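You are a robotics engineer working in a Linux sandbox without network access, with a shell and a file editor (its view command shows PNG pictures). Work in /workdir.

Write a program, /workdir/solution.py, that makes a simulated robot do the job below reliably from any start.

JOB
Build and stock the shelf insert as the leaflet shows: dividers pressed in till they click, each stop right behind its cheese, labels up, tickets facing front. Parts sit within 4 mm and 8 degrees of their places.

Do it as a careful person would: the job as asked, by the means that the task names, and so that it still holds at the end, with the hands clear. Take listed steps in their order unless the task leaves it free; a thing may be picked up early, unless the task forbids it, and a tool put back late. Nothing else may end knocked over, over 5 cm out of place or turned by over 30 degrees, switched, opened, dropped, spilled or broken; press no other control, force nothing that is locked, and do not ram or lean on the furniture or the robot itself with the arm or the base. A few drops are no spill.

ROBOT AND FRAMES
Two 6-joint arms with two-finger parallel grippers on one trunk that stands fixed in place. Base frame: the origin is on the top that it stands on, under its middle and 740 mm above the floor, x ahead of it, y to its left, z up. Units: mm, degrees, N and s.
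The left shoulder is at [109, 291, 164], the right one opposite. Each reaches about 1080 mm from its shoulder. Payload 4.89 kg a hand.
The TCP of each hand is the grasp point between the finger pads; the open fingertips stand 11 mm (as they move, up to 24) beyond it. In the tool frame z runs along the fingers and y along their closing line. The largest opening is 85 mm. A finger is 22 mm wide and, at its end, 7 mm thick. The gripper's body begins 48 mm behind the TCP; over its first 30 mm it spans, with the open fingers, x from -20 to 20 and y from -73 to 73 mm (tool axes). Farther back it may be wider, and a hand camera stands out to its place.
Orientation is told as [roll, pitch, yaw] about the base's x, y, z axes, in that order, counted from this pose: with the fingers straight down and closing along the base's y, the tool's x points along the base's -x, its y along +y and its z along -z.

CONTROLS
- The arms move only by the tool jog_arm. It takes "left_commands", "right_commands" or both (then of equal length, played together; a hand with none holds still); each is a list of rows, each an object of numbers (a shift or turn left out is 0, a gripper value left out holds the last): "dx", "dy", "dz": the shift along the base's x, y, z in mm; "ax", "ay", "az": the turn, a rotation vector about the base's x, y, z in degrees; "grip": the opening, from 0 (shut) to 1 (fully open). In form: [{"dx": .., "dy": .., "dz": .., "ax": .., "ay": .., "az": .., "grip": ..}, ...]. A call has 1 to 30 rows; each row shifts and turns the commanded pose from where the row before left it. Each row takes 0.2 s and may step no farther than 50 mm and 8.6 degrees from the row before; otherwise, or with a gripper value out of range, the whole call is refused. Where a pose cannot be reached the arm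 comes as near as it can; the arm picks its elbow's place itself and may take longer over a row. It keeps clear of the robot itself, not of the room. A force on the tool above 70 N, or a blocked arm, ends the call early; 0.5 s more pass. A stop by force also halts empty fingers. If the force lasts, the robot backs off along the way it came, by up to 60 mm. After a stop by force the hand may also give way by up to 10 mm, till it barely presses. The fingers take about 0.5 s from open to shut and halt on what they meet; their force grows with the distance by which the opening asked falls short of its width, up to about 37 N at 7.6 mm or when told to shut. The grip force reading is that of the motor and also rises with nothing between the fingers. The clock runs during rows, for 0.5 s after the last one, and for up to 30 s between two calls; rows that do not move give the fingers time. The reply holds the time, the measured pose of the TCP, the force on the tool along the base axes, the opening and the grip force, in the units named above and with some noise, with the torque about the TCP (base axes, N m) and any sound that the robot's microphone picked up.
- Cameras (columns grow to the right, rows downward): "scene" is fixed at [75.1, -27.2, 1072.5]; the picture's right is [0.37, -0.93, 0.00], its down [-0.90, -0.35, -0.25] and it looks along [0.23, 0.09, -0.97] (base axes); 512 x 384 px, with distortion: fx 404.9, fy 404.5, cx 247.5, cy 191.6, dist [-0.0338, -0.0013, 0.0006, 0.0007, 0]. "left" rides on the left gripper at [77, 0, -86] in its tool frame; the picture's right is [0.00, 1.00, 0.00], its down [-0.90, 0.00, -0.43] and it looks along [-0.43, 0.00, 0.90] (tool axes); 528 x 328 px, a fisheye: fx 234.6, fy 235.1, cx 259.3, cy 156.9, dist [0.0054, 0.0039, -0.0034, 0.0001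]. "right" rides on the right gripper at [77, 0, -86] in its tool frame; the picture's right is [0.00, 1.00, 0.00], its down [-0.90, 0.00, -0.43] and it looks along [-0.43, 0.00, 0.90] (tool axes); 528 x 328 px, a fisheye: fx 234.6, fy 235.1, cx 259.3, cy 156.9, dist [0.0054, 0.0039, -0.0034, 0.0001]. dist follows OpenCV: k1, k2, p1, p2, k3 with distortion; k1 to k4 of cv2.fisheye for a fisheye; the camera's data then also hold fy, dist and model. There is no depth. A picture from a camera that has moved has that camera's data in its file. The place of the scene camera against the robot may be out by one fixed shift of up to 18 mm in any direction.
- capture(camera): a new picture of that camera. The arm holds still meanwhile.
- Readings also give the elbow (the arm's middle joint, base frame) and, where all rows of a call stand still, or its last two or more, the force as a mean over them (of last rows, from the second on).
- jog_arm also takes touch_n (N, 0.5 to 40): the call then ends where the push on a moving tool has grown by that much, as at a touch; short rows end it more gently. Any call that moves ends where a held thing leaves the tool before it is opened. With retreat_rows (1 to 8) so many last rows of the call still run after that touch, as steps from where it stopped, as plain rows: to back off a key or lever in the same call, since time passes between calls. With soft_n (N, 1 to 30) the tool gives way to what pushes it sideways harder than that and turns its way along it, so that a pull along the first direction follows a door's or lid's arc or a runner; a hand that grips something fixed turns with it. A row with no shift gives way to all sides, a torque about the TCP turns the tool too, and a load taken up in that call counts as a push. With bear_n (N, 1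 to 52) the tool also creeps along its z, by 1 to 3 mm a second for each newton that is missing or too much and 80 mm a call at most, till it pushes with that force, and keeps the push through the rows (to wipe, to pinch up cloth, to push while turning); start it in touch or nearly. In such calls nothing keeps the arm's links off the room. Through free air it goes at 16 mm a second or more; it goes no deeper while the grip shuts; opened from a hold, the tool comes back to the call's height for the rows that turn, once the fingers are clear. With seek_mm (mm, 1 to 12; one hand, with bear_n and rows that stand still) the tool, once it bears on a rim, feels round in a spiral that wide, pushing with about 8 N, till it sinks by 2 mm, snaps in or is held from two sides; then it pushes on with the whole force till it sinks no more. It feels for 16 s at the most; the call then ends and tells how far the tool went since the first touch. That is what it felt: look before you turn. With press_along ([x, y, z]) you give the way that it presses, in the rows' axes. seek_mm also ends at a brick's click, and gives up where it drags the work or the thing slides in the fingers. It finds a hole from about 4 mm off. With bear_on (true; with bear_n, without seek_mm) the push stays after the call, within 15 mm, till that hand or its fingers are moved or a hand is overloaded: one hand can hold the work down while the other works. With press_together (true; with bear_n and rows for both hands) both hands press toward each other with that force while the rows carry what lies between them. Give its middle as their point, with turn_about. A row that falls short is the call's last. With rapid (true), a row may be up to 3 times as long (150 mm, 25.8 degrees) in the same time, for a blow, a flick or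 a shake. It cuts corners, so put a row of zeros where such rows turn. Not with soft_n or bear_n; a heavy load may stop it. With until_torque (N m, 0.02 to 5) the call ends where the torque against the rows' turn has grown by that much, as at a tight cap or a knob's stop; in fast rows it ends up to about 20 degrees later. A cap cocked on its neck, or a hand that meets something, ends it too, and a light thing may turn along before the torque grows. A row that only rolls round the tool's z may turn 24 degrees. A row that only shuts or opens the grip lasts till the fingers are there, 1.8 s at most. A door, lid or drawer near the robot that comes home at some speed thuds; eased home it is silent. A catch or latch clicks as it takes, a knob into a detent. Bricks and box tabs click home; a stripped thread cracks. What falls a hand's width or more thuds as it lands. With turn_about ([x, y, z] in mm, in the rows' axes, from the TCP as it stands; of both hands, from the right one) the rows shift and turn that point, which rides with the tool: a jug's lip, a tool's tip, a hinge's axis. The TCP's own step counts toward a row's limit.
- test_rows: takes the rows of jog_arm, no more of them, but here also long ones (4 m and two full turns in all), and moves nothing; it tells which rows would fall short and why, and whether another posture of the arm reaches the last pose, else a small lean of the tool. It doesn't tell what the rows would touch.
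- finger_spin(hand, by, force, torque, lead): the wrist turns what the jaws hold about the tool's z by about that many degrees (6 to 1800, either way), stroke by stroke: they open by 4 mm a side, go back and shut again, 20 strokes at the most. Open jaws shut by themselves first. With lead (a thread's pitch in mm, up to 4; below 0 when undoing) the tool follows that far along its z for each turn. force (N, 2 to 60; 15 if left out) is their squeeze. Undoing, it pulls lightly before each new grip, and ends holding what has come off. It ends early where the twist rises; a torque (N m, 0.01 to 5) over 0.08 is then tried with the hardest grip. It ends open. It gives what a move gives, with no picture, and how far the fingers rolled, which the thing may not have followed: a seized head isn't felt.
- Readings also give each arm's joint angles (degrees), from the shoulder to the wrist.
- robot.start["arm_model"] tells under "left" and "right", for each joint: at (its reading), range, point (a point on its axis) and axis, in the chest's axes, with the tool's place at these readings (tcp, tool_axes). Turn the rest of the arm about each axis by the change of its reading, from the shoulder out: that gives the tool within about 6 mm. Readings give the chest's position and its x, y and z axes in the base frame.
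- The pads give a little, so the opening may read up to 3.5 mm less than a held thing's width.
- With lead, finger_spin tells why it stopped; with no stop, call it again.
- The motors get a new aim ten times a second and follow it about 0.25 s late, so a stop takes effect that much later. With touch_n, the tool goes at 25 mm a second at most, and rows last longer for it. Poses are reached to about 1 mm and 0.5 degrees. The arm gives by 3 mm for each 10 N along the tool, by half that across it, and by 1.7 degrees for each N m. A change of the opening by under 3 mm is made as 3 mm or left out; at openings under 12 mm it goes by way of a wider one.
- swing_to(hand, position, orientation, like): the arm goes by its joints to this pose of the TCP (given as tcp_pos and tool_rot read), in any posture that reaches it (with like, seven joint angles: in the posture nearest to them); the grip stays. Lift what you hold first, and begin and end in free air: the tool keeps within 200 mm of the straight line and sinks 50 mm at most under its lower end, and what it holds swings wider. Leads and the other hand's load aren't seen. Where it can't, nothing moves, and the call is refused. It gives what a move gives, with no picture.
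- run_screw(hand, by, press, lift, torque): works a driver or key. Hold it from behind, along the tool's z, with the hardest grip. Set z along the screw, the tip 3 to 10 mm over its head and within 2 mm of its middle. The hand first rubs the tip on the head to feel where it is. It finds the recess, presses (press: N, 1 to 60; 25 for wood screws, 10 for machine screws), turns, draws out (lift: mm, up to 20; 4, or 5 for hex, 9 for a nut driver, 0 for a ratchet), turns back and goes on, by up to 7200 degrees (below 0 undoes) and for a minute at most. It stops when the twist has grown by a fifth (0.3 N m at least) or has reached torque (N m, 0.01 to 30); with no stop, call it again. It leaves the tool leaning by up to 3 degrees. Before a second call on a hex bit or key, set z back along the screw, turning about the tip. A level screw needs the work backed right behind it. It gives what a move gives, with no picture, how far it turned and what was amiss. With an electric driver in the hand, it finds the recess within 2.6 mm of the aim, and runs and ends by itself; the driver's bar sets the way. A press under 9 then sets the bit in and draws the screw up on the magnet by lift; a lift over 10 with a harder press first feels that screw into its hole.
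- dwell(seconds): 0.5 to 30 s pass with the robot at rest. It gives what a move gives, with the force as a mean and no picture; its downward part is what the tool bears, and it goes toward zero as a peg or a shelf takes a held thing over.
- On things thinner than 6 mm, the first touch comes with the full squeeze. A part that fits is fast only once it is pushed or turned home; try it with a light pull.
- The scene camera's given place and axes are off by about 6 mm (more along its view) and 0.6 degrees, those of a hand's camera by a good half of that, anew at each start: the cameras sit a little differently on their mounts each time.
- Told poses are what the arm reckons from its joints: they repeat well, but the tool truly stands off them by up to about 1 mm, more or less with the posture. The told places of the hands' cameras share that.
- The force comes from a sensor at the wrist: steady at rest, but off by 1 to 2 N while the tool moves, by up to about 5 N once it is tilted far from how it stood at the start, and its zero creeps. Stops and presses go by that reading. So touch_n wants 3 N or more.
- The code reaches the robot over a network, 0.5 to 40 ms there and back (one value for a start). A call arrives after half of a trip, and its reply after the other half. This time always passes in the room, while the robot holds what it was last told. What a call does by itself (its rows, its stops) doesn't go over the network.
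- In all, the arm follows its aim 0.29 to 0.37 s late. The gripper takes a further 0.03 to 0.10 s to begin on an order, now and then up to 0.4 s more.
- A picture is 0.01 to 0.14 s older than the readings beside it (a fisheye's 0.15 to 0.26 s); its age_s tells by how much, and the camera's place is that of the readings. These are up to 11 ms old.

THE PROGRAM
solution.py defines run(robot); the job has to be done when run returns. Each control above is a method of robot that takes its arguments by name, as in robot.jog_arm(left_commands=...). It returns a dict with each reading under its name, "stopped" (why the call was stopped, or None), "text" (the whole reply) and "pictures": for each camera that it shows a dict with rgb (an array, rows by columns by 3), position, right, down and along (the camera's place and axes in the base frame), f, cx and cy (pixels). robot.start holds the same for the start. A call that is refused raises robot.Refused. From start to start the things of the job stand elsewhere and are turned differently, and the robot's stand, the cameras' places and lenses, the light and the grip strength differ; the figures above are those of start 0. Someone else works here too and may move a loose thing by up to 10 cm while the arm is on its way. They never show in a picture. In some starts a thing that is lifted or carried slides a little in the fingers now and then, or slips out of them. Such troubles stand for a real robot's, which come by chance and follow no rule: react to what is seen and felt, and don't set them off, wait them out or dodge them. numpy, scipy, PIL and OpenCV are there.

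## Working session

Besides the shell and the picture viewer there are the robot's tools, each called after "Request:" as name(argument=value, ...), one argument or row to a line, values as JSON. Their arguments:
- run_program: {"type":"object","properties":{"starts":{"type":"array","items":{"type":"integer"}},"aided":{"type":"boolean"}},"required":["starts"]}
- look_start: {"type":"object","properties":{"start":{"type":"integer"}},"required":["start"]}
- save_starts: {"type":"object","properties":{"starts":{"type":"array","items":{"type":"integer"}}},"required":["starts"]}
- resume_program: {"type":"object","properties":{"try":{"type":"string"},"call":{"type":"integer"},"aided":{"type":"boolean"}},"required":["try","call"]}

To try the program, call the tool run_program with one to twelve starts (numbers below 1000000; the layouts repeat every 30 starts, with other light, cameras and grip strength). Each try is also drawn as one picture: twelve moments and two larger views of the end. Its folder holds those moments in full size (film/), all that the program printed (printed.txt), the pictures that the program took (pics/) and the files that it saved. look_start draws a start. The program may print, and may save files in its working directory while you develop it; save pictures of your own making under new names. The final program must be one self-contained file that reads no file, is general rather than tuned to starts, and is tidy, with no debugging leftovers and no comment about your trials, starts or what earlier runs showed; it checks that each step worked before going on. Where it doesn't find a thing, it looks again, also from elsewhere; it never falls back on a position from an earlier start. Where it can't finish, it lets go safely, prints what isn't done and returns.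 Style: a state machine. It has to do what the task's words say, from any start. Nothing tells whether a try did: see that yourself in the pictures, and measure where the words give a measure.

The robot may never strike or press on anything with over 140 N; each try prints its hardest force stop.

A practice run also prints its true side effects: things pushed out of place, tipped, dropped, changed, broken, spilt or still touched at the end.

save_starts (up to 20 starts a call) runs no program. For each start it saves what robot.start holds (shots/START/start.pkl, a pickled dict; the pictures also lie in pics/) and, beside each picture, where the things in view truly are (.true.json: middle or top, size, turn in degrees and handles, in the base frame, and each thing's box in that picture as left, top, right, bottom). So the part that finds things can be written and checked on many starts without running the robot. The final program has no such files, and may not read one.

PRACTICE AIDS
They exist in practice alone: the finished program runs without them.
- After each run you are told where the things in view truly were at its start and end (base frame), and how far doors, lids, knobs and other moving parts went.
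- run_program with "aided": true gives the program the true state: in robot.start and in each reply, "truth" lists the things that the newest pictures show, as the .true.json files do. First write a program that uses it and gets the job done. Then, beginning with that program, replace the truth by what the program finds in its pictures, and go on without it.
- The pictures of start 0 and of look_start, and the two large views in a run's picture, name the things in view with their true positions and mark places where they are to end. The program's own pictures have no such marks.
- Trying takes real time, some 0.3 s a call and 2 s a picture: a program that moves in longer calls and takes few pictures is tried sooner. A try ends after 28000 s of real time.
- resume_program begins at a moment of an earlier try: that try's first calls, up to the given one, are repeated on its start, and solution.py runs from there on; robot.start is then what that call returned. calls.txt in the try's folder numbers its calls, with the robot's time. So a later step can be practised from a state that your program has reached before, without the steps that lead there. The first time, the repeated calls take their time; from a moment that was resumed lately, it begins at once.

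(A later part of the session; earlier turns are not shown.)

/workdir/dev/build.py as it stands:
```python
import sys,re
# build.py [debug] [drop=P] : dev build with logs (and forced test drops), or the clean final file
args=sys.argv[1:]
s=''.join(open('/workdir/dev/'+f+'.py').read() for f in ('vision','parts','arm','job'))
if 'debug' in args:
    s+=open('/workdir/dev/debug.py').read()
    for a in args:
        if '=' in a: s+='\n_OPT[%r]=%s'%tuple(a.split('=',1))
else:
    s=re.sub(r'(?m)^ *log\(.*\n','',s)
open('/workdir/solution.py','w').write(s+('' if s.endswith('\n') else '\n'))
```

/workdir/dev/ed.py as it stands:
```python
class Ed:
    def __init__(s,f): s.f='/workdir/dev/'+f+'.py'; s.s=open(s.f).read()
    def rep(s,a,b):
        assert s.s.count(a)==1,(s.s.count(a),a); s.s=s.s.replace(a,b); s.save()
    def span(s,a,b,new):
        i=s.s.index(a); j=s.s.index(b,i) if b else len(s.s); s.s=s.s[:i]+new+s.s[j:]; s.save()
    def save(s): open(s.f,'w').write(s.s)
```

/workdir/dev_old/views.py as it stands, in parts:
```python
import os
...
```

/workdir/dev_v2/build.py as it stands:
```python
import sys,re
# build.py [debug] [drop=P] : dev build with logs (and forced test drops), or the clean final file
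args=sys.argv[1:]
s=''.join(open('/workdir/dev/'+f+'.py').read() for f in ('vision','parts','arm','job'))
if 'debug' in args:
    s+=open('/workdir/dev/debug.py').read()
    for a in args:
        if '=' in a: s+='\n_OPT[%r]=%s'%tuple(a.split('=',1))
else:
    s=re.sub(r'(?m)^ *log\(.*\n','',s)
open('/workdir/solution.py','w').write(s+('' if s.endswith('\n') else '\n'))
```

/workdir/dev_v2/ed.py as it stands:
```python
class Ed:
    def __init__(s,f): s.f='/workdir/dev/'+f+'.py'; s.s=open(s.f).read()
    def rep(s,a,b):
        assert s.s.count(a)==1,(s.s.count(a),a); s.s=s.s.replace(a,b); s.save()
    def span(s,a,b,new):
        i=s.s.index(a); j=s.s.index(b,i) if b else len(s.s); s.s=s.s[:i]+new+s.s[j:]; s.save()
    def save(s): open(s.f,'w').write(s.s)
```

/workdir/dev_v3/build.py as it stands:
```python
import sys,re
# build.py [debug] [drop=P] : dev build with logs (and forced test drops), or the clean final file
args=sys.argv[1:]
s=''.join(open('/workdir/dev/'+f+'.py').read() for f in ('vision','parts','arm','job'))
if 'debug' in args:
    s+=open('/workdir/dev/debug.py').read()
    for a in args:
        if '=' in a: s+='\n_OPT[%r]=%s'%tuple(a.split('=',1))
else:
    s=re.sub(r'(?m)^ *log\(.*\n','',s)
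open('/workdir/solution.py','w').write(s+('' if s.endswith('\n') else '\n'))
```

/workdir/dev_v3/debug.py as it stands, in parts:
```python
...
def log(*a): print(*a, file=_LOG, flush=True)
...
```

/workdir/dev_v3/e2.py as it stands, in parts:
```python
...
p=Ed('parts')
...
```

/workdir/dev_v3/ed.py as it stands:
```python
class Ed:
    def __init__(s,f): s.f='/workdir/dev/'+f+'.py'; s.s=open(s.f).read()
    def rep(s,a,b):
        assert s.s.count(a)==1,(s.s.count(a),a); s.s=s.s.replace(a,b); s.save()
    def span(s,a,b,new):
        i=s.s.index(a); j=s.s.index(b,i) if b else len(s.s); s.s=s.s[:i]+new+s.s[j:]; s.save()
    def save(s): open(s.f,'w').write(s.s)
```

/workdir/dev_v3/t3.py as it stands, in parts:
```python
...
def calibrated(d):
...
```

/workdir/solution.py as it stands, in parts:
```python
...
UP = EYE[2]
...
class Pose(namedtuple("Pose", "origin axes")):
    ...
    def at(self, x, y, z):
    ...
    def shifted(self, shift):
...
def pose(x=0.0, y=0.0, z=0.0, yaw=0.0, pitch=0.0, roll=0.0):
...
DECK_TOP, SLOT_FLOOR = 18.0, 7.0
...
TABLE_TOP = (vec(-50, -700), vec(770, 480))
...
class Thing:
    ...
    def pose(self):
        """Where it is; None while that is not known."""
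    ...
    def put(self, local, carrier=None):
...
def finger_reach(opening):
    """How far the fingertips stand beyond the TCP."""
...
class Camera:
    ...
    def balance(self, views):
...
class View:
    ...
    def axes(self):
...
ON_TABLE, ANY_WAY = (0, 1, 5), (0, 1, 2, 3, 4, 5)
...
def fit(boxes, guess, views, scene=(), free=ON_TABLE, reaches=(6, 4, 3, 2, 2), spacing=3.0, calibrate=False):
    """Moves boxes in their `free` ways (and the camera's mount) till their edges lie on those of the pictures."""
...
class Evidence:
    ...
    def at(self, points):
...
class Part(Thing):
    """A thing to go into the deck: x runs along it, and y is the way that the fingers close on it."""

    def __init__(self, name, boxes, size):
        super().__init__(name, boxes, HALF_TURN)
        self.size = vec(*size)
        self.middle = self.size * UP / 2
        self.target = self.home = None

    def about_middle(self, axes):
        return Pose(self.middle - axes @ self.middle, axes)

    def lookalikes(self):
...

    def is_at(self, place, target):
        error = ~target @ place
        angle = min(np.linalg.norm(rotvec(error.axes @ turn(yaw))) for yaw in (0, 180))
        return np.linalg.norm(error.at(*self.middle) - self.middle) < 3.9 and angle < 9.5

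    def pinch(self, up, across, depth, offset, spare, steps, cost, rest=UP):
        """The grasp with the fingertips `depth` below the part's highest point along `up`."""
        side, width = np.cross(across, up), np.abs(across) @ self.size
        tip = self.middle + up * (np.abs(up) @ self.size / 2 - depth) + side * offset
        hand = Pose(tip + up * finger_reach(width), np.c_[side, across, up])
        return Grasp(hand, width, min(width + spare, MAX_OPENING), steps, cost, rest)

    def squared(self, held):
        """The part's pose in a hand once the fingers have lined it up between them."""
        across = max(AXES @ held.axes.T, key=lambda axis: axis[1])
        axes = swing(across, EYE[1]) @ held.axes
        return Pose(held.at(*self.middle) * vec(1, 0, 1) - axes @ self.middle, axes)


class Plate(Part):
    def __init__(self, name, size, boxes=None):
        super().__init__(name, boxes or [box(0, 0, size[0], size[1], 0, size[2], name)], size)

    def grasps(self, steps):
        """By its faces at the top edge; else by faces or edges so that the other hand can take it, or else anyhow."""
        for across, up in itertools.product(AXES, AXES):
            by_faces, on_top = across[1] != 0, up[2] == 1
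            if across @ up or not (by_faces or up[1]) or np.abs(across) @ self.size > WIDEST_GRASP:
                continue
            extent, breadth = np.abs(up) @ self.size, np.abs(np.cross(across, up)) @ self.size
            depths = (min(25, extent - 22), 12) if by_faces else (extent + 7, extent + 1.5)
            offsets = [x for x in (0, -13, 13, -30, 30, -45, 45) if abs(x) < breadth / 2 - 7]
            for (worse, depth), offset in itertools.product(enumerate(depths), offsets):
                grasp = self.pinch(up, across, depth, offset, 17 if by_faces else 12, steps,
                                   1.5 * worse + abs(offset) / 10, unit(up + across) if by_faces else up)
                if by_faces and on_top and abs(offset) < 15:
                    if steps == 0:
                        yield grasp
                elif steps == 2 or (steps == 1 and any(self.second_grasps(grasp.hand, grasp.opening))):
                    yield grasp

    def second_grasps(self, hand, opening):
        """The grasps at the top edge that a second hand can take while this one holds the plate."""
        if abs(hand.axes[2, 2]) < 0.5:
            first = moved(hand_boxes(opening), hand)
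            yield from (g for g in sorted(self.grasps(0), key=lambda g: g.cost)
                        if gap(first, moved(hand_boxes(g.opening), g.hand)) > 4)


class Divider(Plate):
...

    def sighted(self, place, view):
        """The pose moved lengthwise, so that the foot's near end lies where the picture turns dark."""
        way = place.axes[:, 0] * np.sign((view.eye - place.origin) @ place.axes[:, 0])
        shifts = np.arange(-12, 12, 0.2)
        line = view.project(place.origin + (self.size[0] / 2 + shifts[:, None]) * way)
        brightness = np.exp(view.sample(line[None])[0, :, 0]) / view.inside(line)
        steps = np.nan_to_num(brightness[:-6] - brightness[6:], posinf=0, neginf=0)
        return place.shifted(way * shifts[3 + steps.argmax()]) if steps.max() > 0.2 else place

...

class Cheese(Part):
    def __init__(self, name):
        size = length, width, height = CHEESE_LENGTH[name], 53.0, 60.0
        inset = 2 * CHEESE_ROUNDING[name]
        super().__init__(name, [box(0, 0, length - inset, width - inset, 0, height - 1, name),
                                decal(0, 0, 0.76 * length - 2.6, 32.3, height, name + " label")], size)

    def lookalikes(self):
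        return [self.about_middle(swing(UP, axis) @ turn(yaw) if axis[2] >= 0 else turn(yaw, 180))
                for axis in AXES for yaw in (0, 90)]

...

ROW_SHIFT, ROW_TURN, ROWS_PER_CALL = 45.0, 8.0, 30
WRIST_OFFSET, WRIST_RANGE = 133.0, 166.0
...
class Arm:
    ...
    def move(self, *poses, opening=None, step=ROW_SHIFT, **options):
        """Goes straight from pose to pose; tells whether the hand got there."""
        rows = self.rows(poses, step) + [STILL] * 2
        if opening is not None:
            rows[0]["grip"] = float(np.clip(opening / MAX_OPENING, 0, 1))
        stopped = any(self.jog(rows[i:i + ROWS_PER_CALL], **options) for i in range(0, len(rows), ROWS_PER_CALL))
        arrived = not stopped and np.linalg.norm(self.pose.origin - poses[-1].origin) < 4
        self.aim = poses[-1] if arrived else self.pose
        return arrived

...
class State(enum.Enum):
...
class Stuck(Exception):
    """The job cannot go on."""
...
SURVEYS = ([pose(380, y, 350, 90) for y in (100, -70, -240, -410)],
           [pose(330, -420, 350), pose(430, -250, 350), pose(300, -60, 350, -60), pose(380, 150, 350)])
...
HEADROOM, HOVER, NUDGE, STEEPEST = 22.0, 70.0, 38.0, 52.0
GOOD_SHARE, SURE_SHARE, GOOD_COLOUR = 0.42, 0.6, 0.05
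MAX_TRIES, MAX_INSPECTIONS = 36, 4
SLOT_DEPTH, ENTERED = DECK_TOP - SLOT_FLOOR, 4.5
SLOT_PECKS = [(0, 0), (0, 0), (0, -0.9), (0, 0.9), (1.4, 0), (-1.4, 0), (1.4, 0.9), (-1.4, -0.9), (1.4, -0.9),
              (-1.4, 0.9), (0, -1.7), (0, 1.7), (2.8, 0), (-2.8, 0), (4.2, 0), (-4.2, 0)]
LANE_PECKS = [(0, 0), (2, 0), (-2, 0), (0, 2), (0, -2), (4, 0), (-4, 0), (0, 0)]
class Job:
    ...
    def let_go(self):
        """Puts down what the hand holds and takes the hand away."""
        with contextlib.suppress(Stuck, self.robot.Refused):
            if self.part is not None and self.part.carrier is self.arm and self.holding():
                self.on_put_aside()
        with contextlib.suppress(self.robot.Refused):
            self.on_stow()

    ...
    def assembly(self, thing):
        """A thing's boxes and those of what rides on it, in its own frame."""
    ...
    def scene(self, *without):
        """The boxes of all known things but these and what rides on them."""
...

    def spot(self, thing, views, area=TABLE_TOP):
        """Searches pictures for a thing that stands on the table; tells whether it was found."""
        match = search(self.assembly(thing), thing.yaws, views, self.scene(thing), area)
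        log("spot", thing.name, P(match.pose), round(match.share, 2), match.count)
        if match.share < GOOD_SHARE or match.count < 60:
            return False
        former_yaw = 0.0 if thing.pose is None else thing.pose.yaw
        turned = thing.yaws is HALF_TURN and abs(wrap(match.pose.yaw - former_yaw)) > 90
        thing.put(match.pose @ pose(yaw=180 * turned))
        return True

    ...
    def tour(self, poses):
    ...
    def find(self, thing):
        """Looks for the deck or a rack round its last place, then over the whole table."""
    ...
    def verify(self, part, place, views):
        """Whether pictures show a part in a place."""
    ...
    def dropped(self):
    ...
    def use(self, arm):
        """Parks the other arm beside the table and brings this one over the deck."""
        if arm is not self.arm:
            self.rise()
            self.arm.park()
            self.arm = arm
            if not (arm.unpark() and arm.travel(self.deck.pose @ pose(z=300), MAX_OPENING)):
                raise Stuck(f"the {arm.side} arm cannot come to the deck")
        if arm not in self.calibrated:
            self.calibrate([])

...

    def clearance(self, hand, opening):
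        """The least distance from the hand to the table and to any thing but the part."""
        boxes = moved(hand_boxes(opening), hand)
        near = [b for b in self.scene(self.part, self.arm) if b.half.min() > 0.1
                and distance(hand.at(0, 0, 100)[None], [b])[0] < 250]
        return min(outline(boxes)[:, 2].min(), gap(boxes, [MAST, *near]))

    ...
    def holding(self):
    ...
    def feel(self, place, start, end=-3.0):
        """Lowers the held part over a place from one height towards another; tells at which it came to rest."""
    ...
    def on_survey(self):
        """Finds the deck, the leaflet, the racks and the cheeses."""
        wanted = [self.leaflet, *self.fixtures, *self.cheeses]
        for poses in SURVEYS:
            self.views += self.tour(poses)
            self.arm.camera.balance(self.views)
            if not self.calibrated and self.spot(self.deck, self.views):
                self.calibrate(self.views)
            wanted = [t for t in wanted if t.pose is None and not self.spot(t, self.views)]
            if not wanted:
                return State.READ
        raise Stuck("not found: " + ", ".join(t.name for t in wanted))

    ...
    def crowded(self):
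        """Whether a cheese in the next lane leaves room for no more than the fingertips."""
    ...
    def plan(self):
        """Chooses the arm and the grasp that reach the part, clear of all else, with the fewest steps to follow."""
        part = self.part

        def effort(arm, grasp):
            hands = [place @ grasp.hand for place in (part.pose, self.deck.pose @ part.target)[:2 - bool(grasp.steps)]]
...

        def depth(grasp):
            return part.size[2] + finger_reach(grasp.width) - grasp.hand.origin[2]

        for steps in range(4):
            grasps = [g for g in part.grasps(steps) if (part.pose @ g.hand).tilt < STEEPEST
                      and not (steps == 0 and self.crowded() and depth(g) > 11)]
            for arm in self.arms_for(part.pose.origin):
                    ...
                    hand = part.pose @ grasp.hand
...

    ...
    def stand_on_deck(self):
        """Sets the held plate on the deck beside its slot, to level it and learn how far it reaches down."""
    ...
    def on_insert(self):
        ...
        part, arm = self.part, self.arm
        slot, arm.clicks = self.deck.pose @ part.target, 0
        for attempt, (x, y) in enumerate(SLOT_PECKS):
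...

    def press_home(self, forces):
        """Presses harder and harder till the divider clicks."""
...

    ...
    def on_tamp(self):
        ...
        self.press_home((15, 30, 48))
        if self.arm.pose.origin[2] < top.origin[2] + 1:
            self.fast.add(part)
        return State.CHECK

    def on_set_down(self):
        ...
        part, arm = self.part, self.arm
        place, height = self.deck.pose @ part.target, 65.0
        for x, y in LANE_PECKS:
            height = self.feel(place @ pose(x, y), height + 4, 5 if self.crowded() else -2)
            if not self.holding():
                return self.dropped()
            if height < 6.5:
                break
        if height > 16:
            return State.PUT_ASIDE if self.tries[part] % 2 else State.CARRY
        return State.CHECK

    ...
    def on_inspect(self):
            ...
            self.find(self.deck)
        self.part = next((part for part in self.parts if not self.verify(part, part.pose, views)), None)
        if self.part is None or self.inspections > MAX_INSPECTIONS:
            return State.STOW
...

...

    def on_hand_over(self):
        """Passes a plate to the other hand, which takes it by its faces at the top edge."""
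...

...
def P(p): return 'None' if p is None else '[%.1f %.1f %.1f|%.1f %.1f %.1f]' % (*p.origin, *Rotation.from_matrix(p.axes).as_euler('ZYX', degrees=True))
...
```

```bash
cd /workdir/dev; cat views.py; python3 views.py 017_start21 "[0,1,2,3,4,5,6,7]" 1 3
```

```text
from lib import *
V=Views(sys.argv[1]); idx=eval(sys.argv[2]); sc=float(sys.argv[3]) if len(sys.argv)>3 else 1; cols=int(sys.argv[4]) if len(sys.argv)>4 else 3
cr=eval(sys.argv[5]) if len(sys.argv)>5 else (0,528,0,328)
ims=[]
for i in idx:
    im=cv2.resize(np.ascontiguousarray(V[i].picture['rgb'][cr[2]:cr[3],cr[0]:cr[1]]),None,fx=sc,fy=sc,interpolation=cv2.INTER_CUBIC); cv2.putText(im,str(i),(5,15),0,0.5,(255,255,0),1); ims.append(im)
sheet(ims,cols)
```

View /workdir/tmp/v.png

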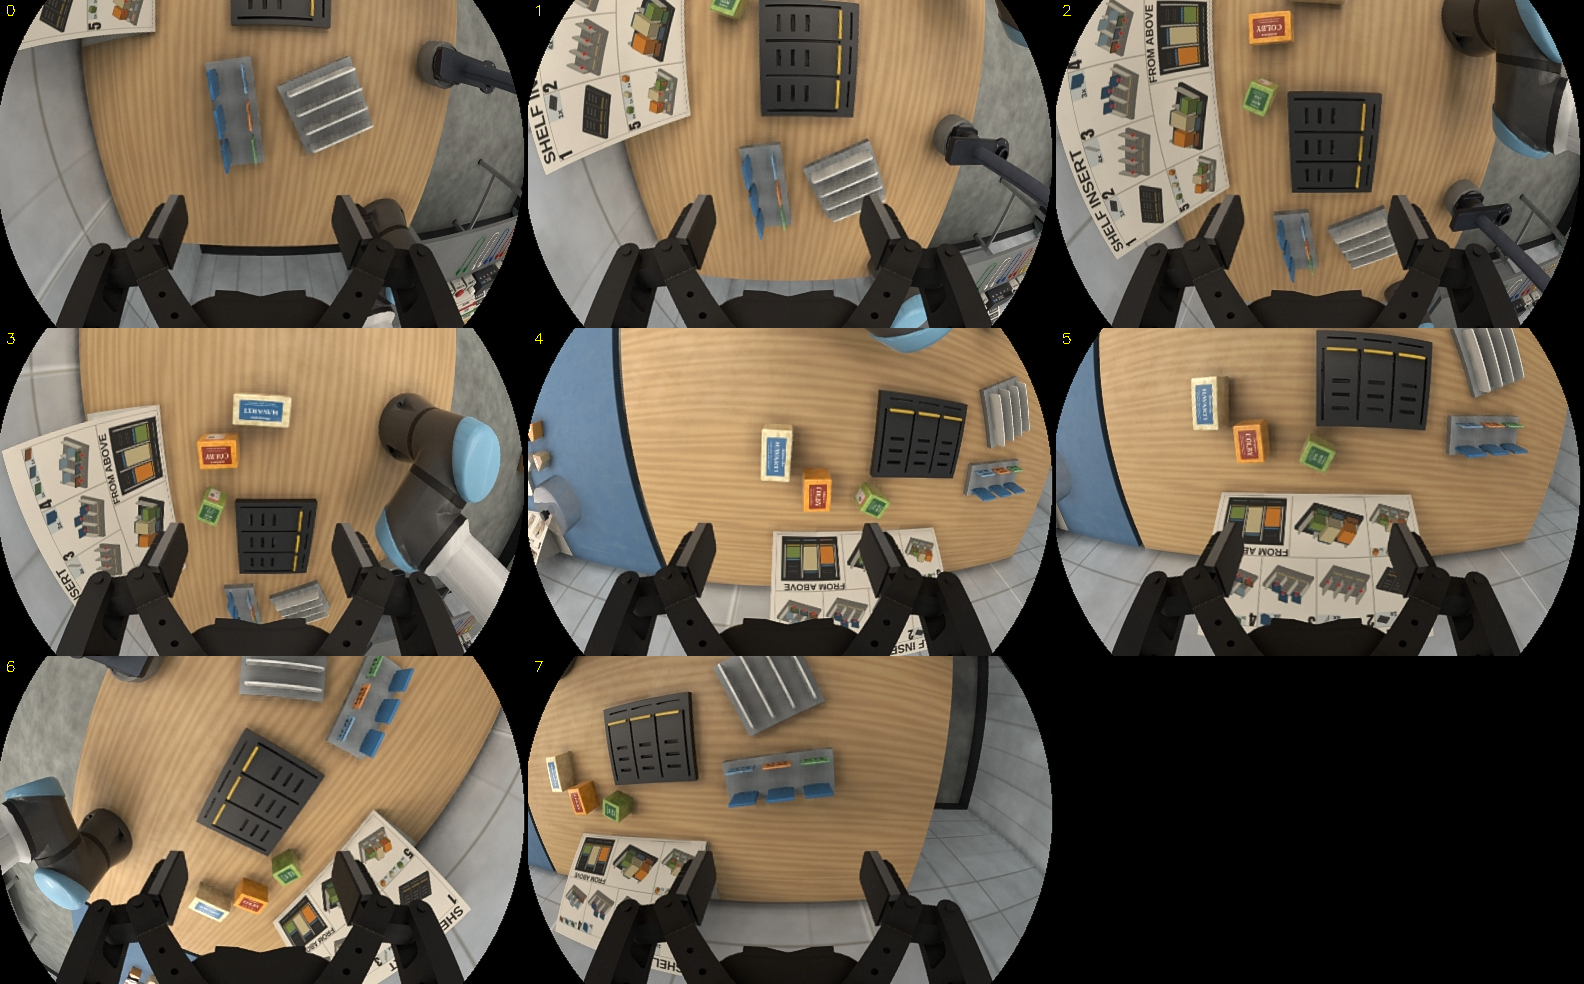

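```bash
cd /workdir; for s in 16 25 23 15; do echo == $s; awk '/## set_down havarti/{f=1} f{print} /## choose/{if(f)exit}' runs/017_start$s/log.txt | cut -c1-190 | grep -v look | head -14; grep -A0 "verify pesto \|verify colby \[" runs/017_start$s/log.txt | grep -v ticket | cut -c1-70 | head -5; done
```

```text
== 16
## set_down havarti cpu 28
   jog r 4  [342.5 -141.1 160.5|0.1 -0.2 0.2] w 52.8 32.1 F [0.7, 0.2, -2.6] t 614.4 
   jog r 24 {'touch_n': 5} [342.4 -141.5 96.1|0.1 -0.2 0.2] w 52.8 32.8 F [0.3, 0.1, -2.2] t 619.8 
at [0.7 -0.8 6.5|0.0 -0.1 0.2]
   jog r 4  [344.5 -141.2 101.7|0.1 -0.2 0.2] w 52.8 32.3 F [0.0, 0.2, -3.1] t 621.2 
   jog r 4 {'touch_n': 5} [344.5 -141.4 96.5|0.1 -0.2 0.2] w 52.8 32.4 F [0.1, 0.2, -2.4] t 622.6 
at [0.8 -0.7 6.9|0.0 -0.1 0.2]
   jog r 4  [339.9 -141.7 102.3|0.1 -0.2 0.2] w 52.8 32.5 F [0.7, 0.3, -2.7] t 624.0 
   jog r 4 {'touch_n': 5} [340.0 -141.5 96.1|0.1 -0.2 0.2] w 52.8 32.8 F [0.2, 0.2, -2.3] t 625.4 
at [0.3 -0.8 6.5|0.0 -0.1 0.2]
   jog r 4  [342.2 -139.2 101.6|0.1 -0.2 0.2] w 52.8 32.9 F [0.2, 0.2, -2.8] t 626.8 
   jog r 4 {'touch_n': 5} [342.1 -139.2 96.6|0.1 -0.2 0.2] w 52.8 32.4 F [0.1, 0.2, -2.4] t 628.2 
at [0.4 -0.5 7.0|0.0 -0.1 0.2]
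   jog r 4  [342.8 -143.3 102.2|0.2 -0.1 0.0] w 52.8 32.3 F [0.4, 2.1, -3.2] t 629.6 
--
verify pesto [0.3 1.7 1.1|0.5 -0.8 1.8] 0.79 420
--
verify colby [-1.2 -1.7 1.0|0.9 1.1 -0.7] 0.63 496
--
== 25
## set_down havarti cpu 40
   jog r 4  [343.9 -39.3 153.8|0.5 0.2 0.1] w 52.8 43.4 F [0.4, -0.5, -2.9] t 780.3 
   jog r 24 {'touch_n': 5} [344.4 -38.6 92.6|0.5 0.2 0.1] w 52.8 44.4 F [0.7, 0.2, -1.6] t 785.6 stopped in row 24 (right hand): the force on the tool changed by as much as was asked; the co
at [0.2 1.3 6.4|0.2 0.2 0.1]
## check havarti cpu 40
   jog r 3  [344.4 -38.6 92.5|0.5 0.2 0.2] w 57.8 0.1 F [0.5, -0.2, 0.4] t 787.0 
   jog r 3  [344.2 -39.0 127.2|0.5 0.2 0.2] w 57.8 0.1 F [0.3, -0.2, -0.3] t 788.3 
   jog r 15  [343.2 -69.9 130.3|90.5 -0.1 0.4] w 57.8 0.1 F [0.4, -0.3, 0.6] t 792.0 
   jog r 25  [333.1 -12.7 129.9|-69.4 -0.1 0.2] w 57.8 0.0 F [0.7, -0.7, 0.2] t 797.8 
refit deck [0.2 -0.3 0.0|-0.2 0.0 0.0] 0.68 2369
verify havarti [0.8 1.0 0.8|0.0 -0.2 -0.0] 0.95 424
## choose havarti cpu 40
--
verify pesto [0.5 0.9 1.9|0.9 -0.7 0.5] 0.74 423
--
verify colby [-3.3 0.7 2.0|-0.5 2.6 0.1] 0.62 470
--
== 23
## set_down havarti cpu 32
   jog r 4  [344.4 -141.4 157.4|0.3 0.1 -0.1] w 53.2 35.7 F [0.4, 0.1, -3.4] t 725.5 
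   jog r 24 {'touch_n': 5} [344.1 -141.5 93.3|0.3 0.1 -0.1] w 53.2 36.0 F [0.1, 0.0, -3.5] t 730.9 
at [-0.2 -1.1 5.1|-0.3 0.1 -0.1]
## check havarti cpu 32
   jog r 3  [344.1 -141.5 93.3|0.8 0.1 -0.1] w 57.6 0.1 F [0.5, 0.3, -0.7] t 732.3 
   jog r 3  [344.3 -141.6 128.2|0.8 0.1 -0.1] w 57.6 0.0 F [0.4, 0.6, -0.8] t 733.5 
   jog r 15  [344.3 -170.9 129.1|90.7 0.2 -0.0] w 57.6 0.1 F [0.4, 0.4, -0.4] t 737.2 
   jog r 25  [333.2 -113.8 129.6|-69.3 0.2 -0.2] w 57.6 0.1 F [-0.1, 0.1, -0.8] t 742.8 
refit deck [-0.1 0.1 0.0|-0.2 0.0 0.0] 0.71 2389
verify havarti [0.4 -1.3 0.7|-0.4 0.0 0.2] 0.96 416
## choose havarti cpu 33
--
verify pesto [-0.1 0.9 0.8|-0.7 0.2 0.9] 0.78 420
--
verify colby [-1.2 -1.0 1.0|0.3 -0.0 -0.1] 0.75 495
--
== 15
## set_down havarti cpu 28
   jog l 4  [340.7 -37.3 153.4|0.2 0.0 0.1] w 52.7 39.2 F [0.0, -0.8, -2.8] t 670.0 
   jog l 24 {'touch_n': 5} [341.6 -37.6 93.7|0.2 -0.1 0.1] w 52.7 38.3 F [0.0, -0.7, -1.2] t 675.2 stopped in row 23 (left hand): the force on the tool changed by as much as was asked; the c
at [-0.9 0.6 7.0|-0.1 0.1 0.1]
   jog l 4  [344.2 -38.0 97.6|0.2 0.0 0.1] w 52.7 38.3 F [0.2, 0.0, -3.5] t 676.7 
   jog l 5 {'touch_n': 5} [344.4 -38.1 93.7|0.2 0.0 0.1] w 52.7 38.4 F [-0.3, -0.8, -2.6] t 678.2 stopped in row 5 (left hand): the force on the tool changed by as much as was asked; the com
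at [-0.2 0.1 7.0|-0.1 0.2 0.1]
   jog l 4  [340.8 -38.3 97.6|0.2 0.0 0.1] w 52.7 38.3 F [0.3, -0.6, -2.9] t 679.7 
   jog l 5 {'touch_n': 5} [340.7 -38.2 93.5|0.2 -0.1 0.1] w 52.7 38.3 F [0.4, -0.3, -1.8] t 681.3 stopped in row 5 (left hand): the force on the tool changed by as much as was asked; the com
at [0.2 -0.0 6.8|-0.1 0.1 0.1]
   jog l 4  [342.8 -35.9 97.3|0.2 -0.4 -0.1] w 52.7 38.4 F [0.0, -0.5, -3.3] t 682.8 
   jog l 4 {'touch_n': 5} [342.4 -35.7 93.5|0.2 -0.4 -0.1] w 52.7 38.7 F [-0.3, -0.5, -2.2] t 684.2 stopped in row 4 (left hand): the force on the tool changed by as much as was asked; the c
at [0.3 0.2 6.8|-0.1 -0.2 -0.1]
   jog l 4  [342.4 -40.5 97.2|0.2 -0.4 -0.2] w 52.7 38.5 F [-0.2, -0.6, -3.0] t 685.7 
--
verify pesto [0.0 2.4 0.5|0.6 0.1 1.3] 0.85 420
--
verify colby [-3.1 -2.0 0.8|-0.6 1.6 -1.1] 0.77 475
--
```

```bash
cd /workdir; for s in 15 16 17 20 23 24 25; do echo == $s; awk '/## carry .*ticket/{f=1; printf "%s ",$3} f&&/^(hold|at|refit)/{if($1=="refit")printf "deck%s %s ",$3,$4; else printf "%s%s %s %s  ",$1,$2,$3,substr($4,1,index($4,"|")-1)} /## check/{if(f)print ""; f=0}' runs/017_start$s/log.txt; done; python3 - <<'EOF'
import re,glob,numpy as np
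E={}
for f in glob.glob('/workdir/runs/017_*/log.txt'):
    new=False
    for l in open(f):
        if l.startswith('## insert') or l.startswith('## set_down'): new=l.split()[2] if 'ticket' not in l else 'ticket'
        elif new and l.startswith('at '): E.setdefault(new,[]).append([float(x) for x in re.findall(r'-?\d+\.?\d*',l)]); new=False
for k,e in E.items(): e=np.array(e); print(k,len(e),e.mean(0).round(2),e.std(0).round(2),np.abs(e).max(0))
EOF
```

```text
== 15
pesto deck[0.0 0.1 hold[-0.0 -0.4 0.0  at[0.7 -0.4 0.1  
havarti deck[-0.1 -0.5 hold[0.0 -0.3 0.0  at[0.2 -0.6 0.0  
colby deck[0.1 -0.5 hold[0.0 -0.3 0.0  at[0.4 -0.6 11.2  at[-0.5 -0.2 -0.1  at[-0.1 0.1 13.7  at[-0.0 0.3 13.8  at[-0.0 -0.6 13.8  at[0.7 0.5 15.0  at[0.1 -0.2 4.1  
== 16
pesto deck[0.0 -0.2 hold[0.0 -0.3 0.0  at[-0.0 -0.0 0.1  
havarti deck[-0.3 -0.4 hold[-0.0 -0.4 0.0  at[0.7 -0.3 -0.2  
colby deck[0.5 -1.0 hold[0.0 -0.0 0.0  at[0.2 -0.3 10.8  at[-0.5 -0.2 0.1  at[1.2 0.4 10.7  at[-1.0 0.1 -0.1  
== 17
pesto deck[0.4 0.0 hold[-0.0 0.3 0.0  at[0.1 -0.4 -0.0  
havarti deck[0.5 -0.2 hold[-0.0 0.5 0.0  at[0.0 -0.2 -0.1  
colby deck[0.7 -0.5 hold[0.0 0.4 0.0  at[0.3 -0.5 10.7  at[0.3 0.2 -0.0  at[-1.1 -0.1 9.3  at[0.9 -0.1 10.7  at[-0.3 0.3 10.8  at[-0.5 0.0 10.5  at[0.2 -0.4 -0.2  
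== 20
pesto deck[-0.1 0.0 hold[0.0 -0.1 0.0  at[0.1 -0.2 0.1  
havarti deck[0.4 -0.6 hold[-0.0 0.3 0.0  at[-0.0 -0.0 -0.2  
colby deck[-0.1 -0.5 hold[0.0 -0.0 0.0  at[0.0 -1.1 10.7  at[0.4 0.1 0.0  at[-0.4 -0.0 -0.1  
== 23
pesto deck[0.3 0.3 hold[0.0 0.2 0.0  at[-0.1 -0.0 -0.1  
havarti deck[-0.1 -0.1 hold[0.0 0.2 0.0  at[0.1 -0.1 3.5  
colby deck[-0.1 -0.3 hold[0.0 -0.2 0.0  at[0.2 -1.5 10.8  at[0.2 0.3 0.0  at[-0.9 -0.5 -0.3  
== 24
pesto deck[0.1 -0.0 hold[0.0 -0.3 0.0  at[0.3 -0.5 -0.0  
havarti deck[-0.4 0.1 hold[0.0 -0.4 0.0  at[0.2 -0.5 -0.0  
colby deck[0.0 -0.5 hold[0.0 -0.2 0.0  at[-0.4 -0.5 9.6  at[0.6 0.0 -0.1  at[-0.7 0.0 0.1  
== 25
pesto deck[-0.1 -0.2 hold[0.0 0.3 0.0  at[0.5 -0.3 -0.0  
havarti deck[-0.2 0.4 hold[0.0 0.1 0.0  at[-0.6 -0.3 -0.2  
colby deck[0.2 -0.5 hold[0.0 0.3 -0.0  at[0.3 -0.9 11.1  at[-0.4 -0.4 0.4  at[0.5 0.3 10.5  at[-0.2 -0.5 10.8  at[0.1 0.2 10.5  at[-0.5 0.8 10.8  at[-0.3 -0.5 -0.3  
divider 27 [ 0.15  0.23  1.48  0.01  0.01 -0.  ] [0.28 0.38 1.32 0.14 0.12 0.1 ] [0.9 0.9 6.5 0.3 0.3 0.2]
stop 21 [ 0.07 -0.29  1.35 -0.11 -0.05  0.02] [0.27 0.4  3.17 0.11 0.13 0.13] [ 0.6  1.2 10.8  0.3  0.3  0.3]
ticket 21 [ 0.15 -0.44  3.71 -0.08 -0.04  0.  ] [0.3  0.36 5.01 0.17 0.09 0.11] [ 0.7  1.5 11.2  0.4  0.2  0.3]
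pesto 7 [ 0.24  0.01  0.16 -0.06 -0.01  0.01] [0.53 0.34 0.1  0.19 0.11 0.15] [1.1 0.7 0.3 0.3 0.2 0.3]
colby 7 [-0.01  0.04 -0.04 -0.04  0.01  0.04] [0.46 0.56 0.21 0.24 0.15 0.15] [0.7 0.8 0.4 0.5 0.2 0.2]
havarti 7 [-0.01 -0.2   5.97  0.01  0.09  0.04] [0.47 0.8  0.62 0.18 0.16 0.1 ] [0.9 1.3 7.  0.3 0.4 0.2]
```

```bash
cd /workdir; awk '/## carry colby ticket/{f=1} f{print} /## check/{if(f)exit}' runs/017_start23/log.txt | cut -c1-130 | head -30; python3 - <<'EOF'
import re,glob,numpy as np
D=[]
for f in glob.glob('/workdir/runs/017_*/log.txt'):
    L=open(f).read().split('\n')
    for i,l in enumerate(L):
        if l.startswith('at ') and 'jog' in L[i-1] and 'jog' in L[i-2] and 'touch' not in L[i-2]:
            g=lambda s:np.array([float(x) for x in re.findall(r'-?\d+\.?\d*',s[s.index('['):s.index('|')])])
            a,b,e=g(L[i-2]),g(L[i-1]),g(l)
            k=next(x for x in L[i::-1] if x.startswith('## '))
            if 'stop' in k or 'ticket' in k: D.append((e[1],e[1]-(b-a)[0],-e[0],-e[0]-(b-a)[1]))
D=np.array(D); print(len(D),D.mean(0),D.std(0)); print(np.corrcoef(D.T).round(2))
EOF
```

```text
## carry colby ticket cpu 29
   jog l 9  [266.9 -75.9 143.4|-90.0 -0.3 0.0] w 2.9 34.2 F [1.0, -0.3, 0.6] t 517.7 
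   jog l 3  [266.9 -76.2 113.5|-90.0 -0.3 0.1] w 2.9 34.6 F [1.2, -1.0, 1.3] t 518.9 
   look 69 l
refit deck [-0.1 -0.3 0.0|-0.1 0.0 0.0] 0.84 746
hold [0.0 -0.2 0.0|0.0 0.0 0.0] 0.86 169
## insert colby ticket cpu 29
   jog l 4  [266.8 -76.4 86.8|-90.0 -0.3 0.1] w 2.9 35.0 F [0.0, -0.6, 1.1] t 520.5 
   jog l 15 {'touch_n': 5} [266.9 -76.8 64.1|-90.0 -0.3 0.1] w 2.9 34.5 F [0.6, 0.6, 1.1] t 523.0 stopped in row 10 (left hand): t
at [0.2 -1.5 10.8|-0.3 -0.1 0.1]
   jog l 4  [275.7 -75.6 90.3|-90.0 -0.3 0.1] w 2.9 34.1 F [0.0, -0.4, 0.3] t 524.4 
   jog l 15 {'touch_n': 5} [275.7 -76.7 64.3|-90.0 -0.3 0.1] w 2.9 34.4 F [0.7, -0.6, 1.3] t 527.2 stopped in row 12 (left hand): 
at [0.2 0.3 0.0|-0.3 -0.1 0.1]
   jog l 4  [268.4 -75.9 68.4|-89.5 -0.2 -0.5] w 2.9 34.6 F [1.1, -0.4, 0.4] t 528.6 
   jog l 9 {'touch_n': 5} [268.3 -75.7 53.0|-89.5 -0.2 -0.4] w 2.9 34.9 F [0.5, -0.9, 1.0] t 530.8 stopped in row 8 (left hand): t
at [-0.9 -0.5 -0.3|0.2 -0.0 -0.4]
## check colby ticket cpu 29
73 [-0.2        -0.36986301 -0.03150685  0.13972603] [0.43035506 0.50441474 0.42454705 0.44713386]
[[1.   0.83 0.11 0.08]
 [0.83 1.   0.15 0.06]
 [0.11 0.15 1.   0.74]
 [0.08 0.06 0.74 1.  ]]
```

```bash
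cd /workdir/dev && cat > /tmp/e.py <<'EOF'
import sys; sys.path.insert(0,'/workdir/dev')
from ed import Ed
j=Ed('job'); p=Ed('parts'); v=Ed('vision'); a=Ed('arm')
a.rep("""        arrived = not stopped and np.linalg.norm(self.pose.origin - poses[-1].origin) < 4
        self.aim = poses[-1] if arrived else self.pose
""","""        miss = self.pose.origin - poses[-1].origin
        arrived = not stopped and np.linalg.norm(miss) < 4
        self.aim = poses[-1].shifted(miss - np.clip(miss, -AIM_GRAIN, AIM_GRAIN)) if arrived else self.pose
""")
a.rep("ROW_SHIFT, ROW_TURN, ROWS_PER_CALL = 45.0, 8.0, 30","ROW_SHIFT, ROW_TURN, ROWS_PER_CALL, AIM_GRAIN = 45.0, 8.0, 30, 0.45")
p.span("""    def is_at(self, place, target):
        error = ~target @ place""","    def pinch(",'''    def is_at(self, place, target):
        """Judged by its top, which shows best: both ends at their height, and the middle in its place."""
        error, (length, _, height) = ~target @ place, self.size
        ends = np.array([error.at(x, 0, height) for x in (-length / 2, length / 2)]) - height * UP
        return (np.abs(ends[:, 2]).max() < 5.5 and np.linalg.norm(ends.mean(0)[:2]) < self.play
                and abs(error.yaw) < 7 and error.tilt < 15)

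''')
p.rep('''the way that the fingers close on it."""

''','''the way that the fingers close on it."""
    play = 4.3

''')
p.rep('''class Plate(Part):
''','''class Plate(Part):
    play = 6.5

''')
p.span('''    def is_at(self, place, target):
        """Its bright top''','    def sighted','')
p.span('''
    def is_at(self, place, target):
        return super().is_at(place, target) and place.axes[:, 1]''','\n\nclass Cheese','')
p.rep('''    def is_at(self, place, target):
        return super().is_at(place, target) and place.tilt < 3

''','')
j.span('''        slot, arm.clicks = self.deck.pose''','    def press_home','''        slot, rim, arm.clicks = self.deck.pose @ part.target, SLOT_DEPTH, 0
        for attempt, (x, y) in enumerate(SLOT_PECKS):
            if attempt == 1:
                self.stand_on_deck()
            height = self.feel(slot @ pose(x, y), rim + (4 if attempt else 22))
            if not self.holding():
                return self.dropped()
            if height < rim - ENTRY or arm.clicks:
                return State.PRESS if isinstance(part, Divider) else State.CHECK
            rim = max(height, SLOT_DEPTH) if attempt else SLOT_DEPTH
        return State.CARRY

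''')
j.rep("SLOT_DEPTH, ENTERED = DECK_TOP - SLOT_FLOOR, 4.5","SLOT_DEPTH, ENTRY = DECK_TOP - SLOT_FLOOR, 6.5")
j.rep("""        if self.arm.pose.origin[2] < top.origin[2] + 1:
            self.fast.add(part)
        return State.CHECK
""","""        if self.arm.clicks or self.arm.pose.origin[2] < top.origin[2] + 1:
            self.fast.add(part)
            return State.CHECK
        part.put(part.pose.shifted(self.arm.pose.origin - top.origin))
        self.arm.move(hand @ pose(z=40))
        return State.APPROACH
""")
j.span('''        place, height = self.deck.pose @ part.target, 65.0''','        if height > 16:','''        place, height = self.deck.pose @ part.target, 65.0
        lowest = part.depth(self.grasp) - 3 if self.crowded() else -2
        for x, y in LANE_PECKS:
            height = self.feel(place @ pose(x, y), height + 4, lowest)
            if not self.holding():
                return self.dropped()
            if height < max(lowest + 2, 5):
                break
''')
j.rep('''        def depth(grasp):
            return part.size[2] + finger_reach(grasp.width) - grasp.hand.origin[2]

''','')
j.rep("self.crowded() and depth(g) > 11","self.crowded() and part.depth(g) > 11")
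p.rep('''    def squared(self, held):''','''    def depth(self, grasp):
        """How far the fingertips reach below the top."""
        return self.size[2] + finger_reach(grasp.width) - grasp.hand.origin[2]

    def squared(self, held):''')
j.rep("""        self.part = next((part for part in self.parts if not self.verify(part, part.pose, views)), None)
""","""        loose = [part for part in self.parts if part not in self.fast]
        self.part = next((part for part in loose if not self.verify(part, part.pose, views)), None)
""")
j.span('''        if arm not in self.calibrated:''','''    def clearance(''','''        if arm not in self.calibrated and not self.calibrate([]):
            self.find(self.deck)
            if not self.calibrate([]):
                raise Stuck(f"the {arm.side} camera does not show the deck clearly")

    def calibrate(self, views):
        """Finds how the camera sits on the hand from views of the deck, high and low and from three sides."""
        side, deck, camera = self.arm.sign * 90, self.deck, self.arm.camera
        if not views:
            views = self.tour([deck.pose @ pose(0, y, 320, -side) for y in (-side * 1.2, side * 1.6)])
            camera.balance(views)
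        views = views + self.tour([deck.pose @ pose(20, 0, 145, yaw) for yaw in (-side, 0, side)])
        match = fit(self.assembly(deck), deck.pose, views, self.scene(deck), ON_TABLE, (12, 8, 5, 3, 2, 2), 3.0, True)
        log("calibrate", P(match.pose), match.share, camera.mount)
        if match.share < GOOD_SHARE:
            camera.mount[:] = 0
            return False
        deck.put(match.pose)
        self.calibrated.add(self.arm)
        return True

''')
j.rep('''    def spot(self, thing, views, area=TABLE_TOP):''','''    def spot(self, thing, views, area=TABLE_TOP):''')
j.rep('''        if match.share < GOOD_SHARE or match.count < 60:
''','''        if match.share < (GOOD_SHARE if self.arm in self.calibrated else ROUGH_SHARE) or match.count < 60:
''')
j.rep("GOOD_SHARE, SURE_SHARE, GOOD_COLOUR = 0.42, 0.6, 0.05","ROUGH_SHARE, GOOD_SHARE, SURE_SHARE, GOOD_COLOUR = 0.15, 0.42, 0.6, 0.05")
j.rep('''            if not self.calibrated and self.spot(self.deck, self.views):
                self.calibrate(self.views)
            wanted = [t for t in wanted if t.pose is None and not self.spot(t, self.views)]
''','''            if self.calibrated or (self.spot(self.deck, self.views) and self.calibrate(self.views)):
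                wanted = [t for t in wanted if t.pose is None and not self.spot(t, self.views)]
''')
EOF
python3 /tmp/e.py; cd /workdir; python3 dev/build.py debug; python3 -c "import ast;ast.parse(open('solution.py').read())"; grep -h "calibrate\|^spot" runs/017_*/log.txt | cut -c1-150 | awk '$1=="spot"{n=$2; if($3=="rack")n=n$3; s[n]=s[n]" "$(NF-1)} $1=="calibrate"{print} END{for(k in s)print k,s[k]}'
```

```text
calibrate [343.6 -39.5 0.0|0.0 0.0 0.0] 0.9095428056643141 [ 0.34  4.22 -7.4   0.05 -0.11 -0.  ]
calibrate [343.7 -39.6 0.0|0.0 0.0 0.0] 0.8570992038109058 [ 1.27  0.74  2.09  0.13  0.31 -0.33]
calibrate [343.8 -140.3 0.0|0.0 0.0 0.0] 0.7783523824720985 [ 3.79 -0.51 -4.7  -0.21 -0.   -0.01]
calibrate [343.8 -140.0 0.0|-0.1 0.0 0.0] 0.8837887146480647 [ 1.89 -0.72  6.24  0.2   0.05  0.16]
calibrate [344.7 -90.0 0.0|0.0 0.0 0.0] 0.7285564338757383 [ 0.63 -2.64 -0.9  -0.3   0.19  0.14]
calibrate [343.8 -89.9 0.0|0.0 0.0 0.0] 0.8335148721028365 [-3.7   2.84 -2.67  0.02  0.07 -0.1 ]
calibrate [344.0 -90.0 0.0|0.1 0.0 0.0] 0.8428351041924487 [ 0.15 -0.07 -2.59 -0.55  0.12 -0.12]
calibrate [344.3 -90.1 0.0|0.0 0.0 0.0] 0.8698118629837255 [-1.58  0.75  2.74  0.01  0.17  0.14]
calibrate [344.1 -140.6 0.0|-0.0 0.0 0.0] 0.7988989574181091 [ 2.97  0.51 -3.1  -0.28 -0.01  0.2 ]
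calibrate [343.6 -140.3 0.0|0.0 0.0 0.0] 0.8583975403396721 [-1.8   0.05 -2.51  0.39  0.21 -0.48]
calibrate [343.6 -140.6 0.0|-0.1 0.0 0.0] 0.8189320662366895 [-1.38  2.03 -6.77  0.    0.42 -0.08]
calibrate [343.7 -140.1 0.0|-0.0 0.0 0.0] 0.8351452030365745 [ 0.67  0.06 -4.46 -0.22  0.15  0.12]
calibrate [343.8 -39.9 0.0|-0.0 0.0 0.0] 0.7897067112198694 [-0.02  1.36  6.61 -0.11  0.15 -0.05]
calibrate [344.4 -39.9 0.0|0.1 0.0 0.0] 0.7859310193163183 [ 3.24 -0.52 -7.7  -0.43  0.47 -0.1 ]
colby  0.65 0.63 0.61 0.64 0.53 0.71 0.79 0.61
dividerrack  0.96 0.83 0.76 0.9 0.4 0.34 0.86 0.86 0.82
tagrack  0.73 0.77 0.67 0.76 0.63 0.77 0.76 0.75
leaflet  0.57 0.62 0.68 0.6 0.52 0.54 0.59 0.63
havarti  0.89 0.93 0.8 0.93 0.77 0.91 0.94 0.95
deck  0.52 0.62 0.76 0.68 0.37 0.37 0.32 0.32 0.7 0.45 0.68
pesto  0.7 0.72 0.69 0.8 0.49 0.82 0.7 0.93
```

```bash
cd /workdir/dev && cat > /tmp/e.py <<'EOF'
import sys; sys.path.insert(0,'/workdir/dev')
from ed import Ed
j=Ed('job'); p=Ed('parts'); v=Ed('vision'); a=Ed('arm')
j.rep("def spot(self, thing, views, area=TABLE_TOP):","def spot(self, thing, views, area=TABLE_TOP, enough=GOOD_SHARE):")
j.rep("(GOOD_SHARE if self.arm in self.calibrated else ROUGH_SHARE)","(enough if self.arm in self.calibrated else ROUGH_SHARE)")
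j.rep("""        if match.share < GOOD_SHARE:
            camera.mount[:] = 0""","""        if match.share < SURE_SHARE:
            camera.mount[:] = 0""")
j.span("        for poses in SURVEYS:\n            self.views +=","""            if not wanted:""","""        for poses, enough in zip(SURVEYS * 2, np.linspace(GOOD_SHARE, ROUGH_SHARE, 4)):
            self.views = self.views[-4:] * bool(self.calibrated) + self.tour(poses)
            self.arm.camera.balance(self.views)
            if self.calibrated or (self.spot(self.deck, self.views) and self.calibrate(self.views)):
                wanted = [t for t in wanted if t.pose is None and not self.spot(t, self.views, enough=enough)]
""")
EOF
python3 /tmp/e.py; cd /workdir; python3 dev/build.py debug; python3 -c "import ast;ast.parse(open('solution.py').read())"
cat > dev/chk.py <<'EOF'
import sys,re,glob
# chk.py RUNPREFIX : one line per try from the logs
for d in sorted(glob.glob('/workdir/runs/'+sys.argv[1]+'*')):
    L=open(d+'/log.txt').read()
    st=re.findall(r'(?m)^## (\w+)',L)
    print(d.split('/')[-1],'slips',re.findall(r'REAL SLIP (.*)',L),'forced',len(re.findall('FORCED',L)),{k:st.count(k) for k in ('locate','nudge','hand_over','put_aside','tamp','inspect') if st.count(k)},'feels',len(re.findall(r'(?m)^at ',L)),'cpu',re.findall(r'cpu (\d+)',L)[-1],'|',open(d+'/printed.txt').read().strip()[-150:].replace('\n',' / '))
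EOF
```

```text
(no output)
```

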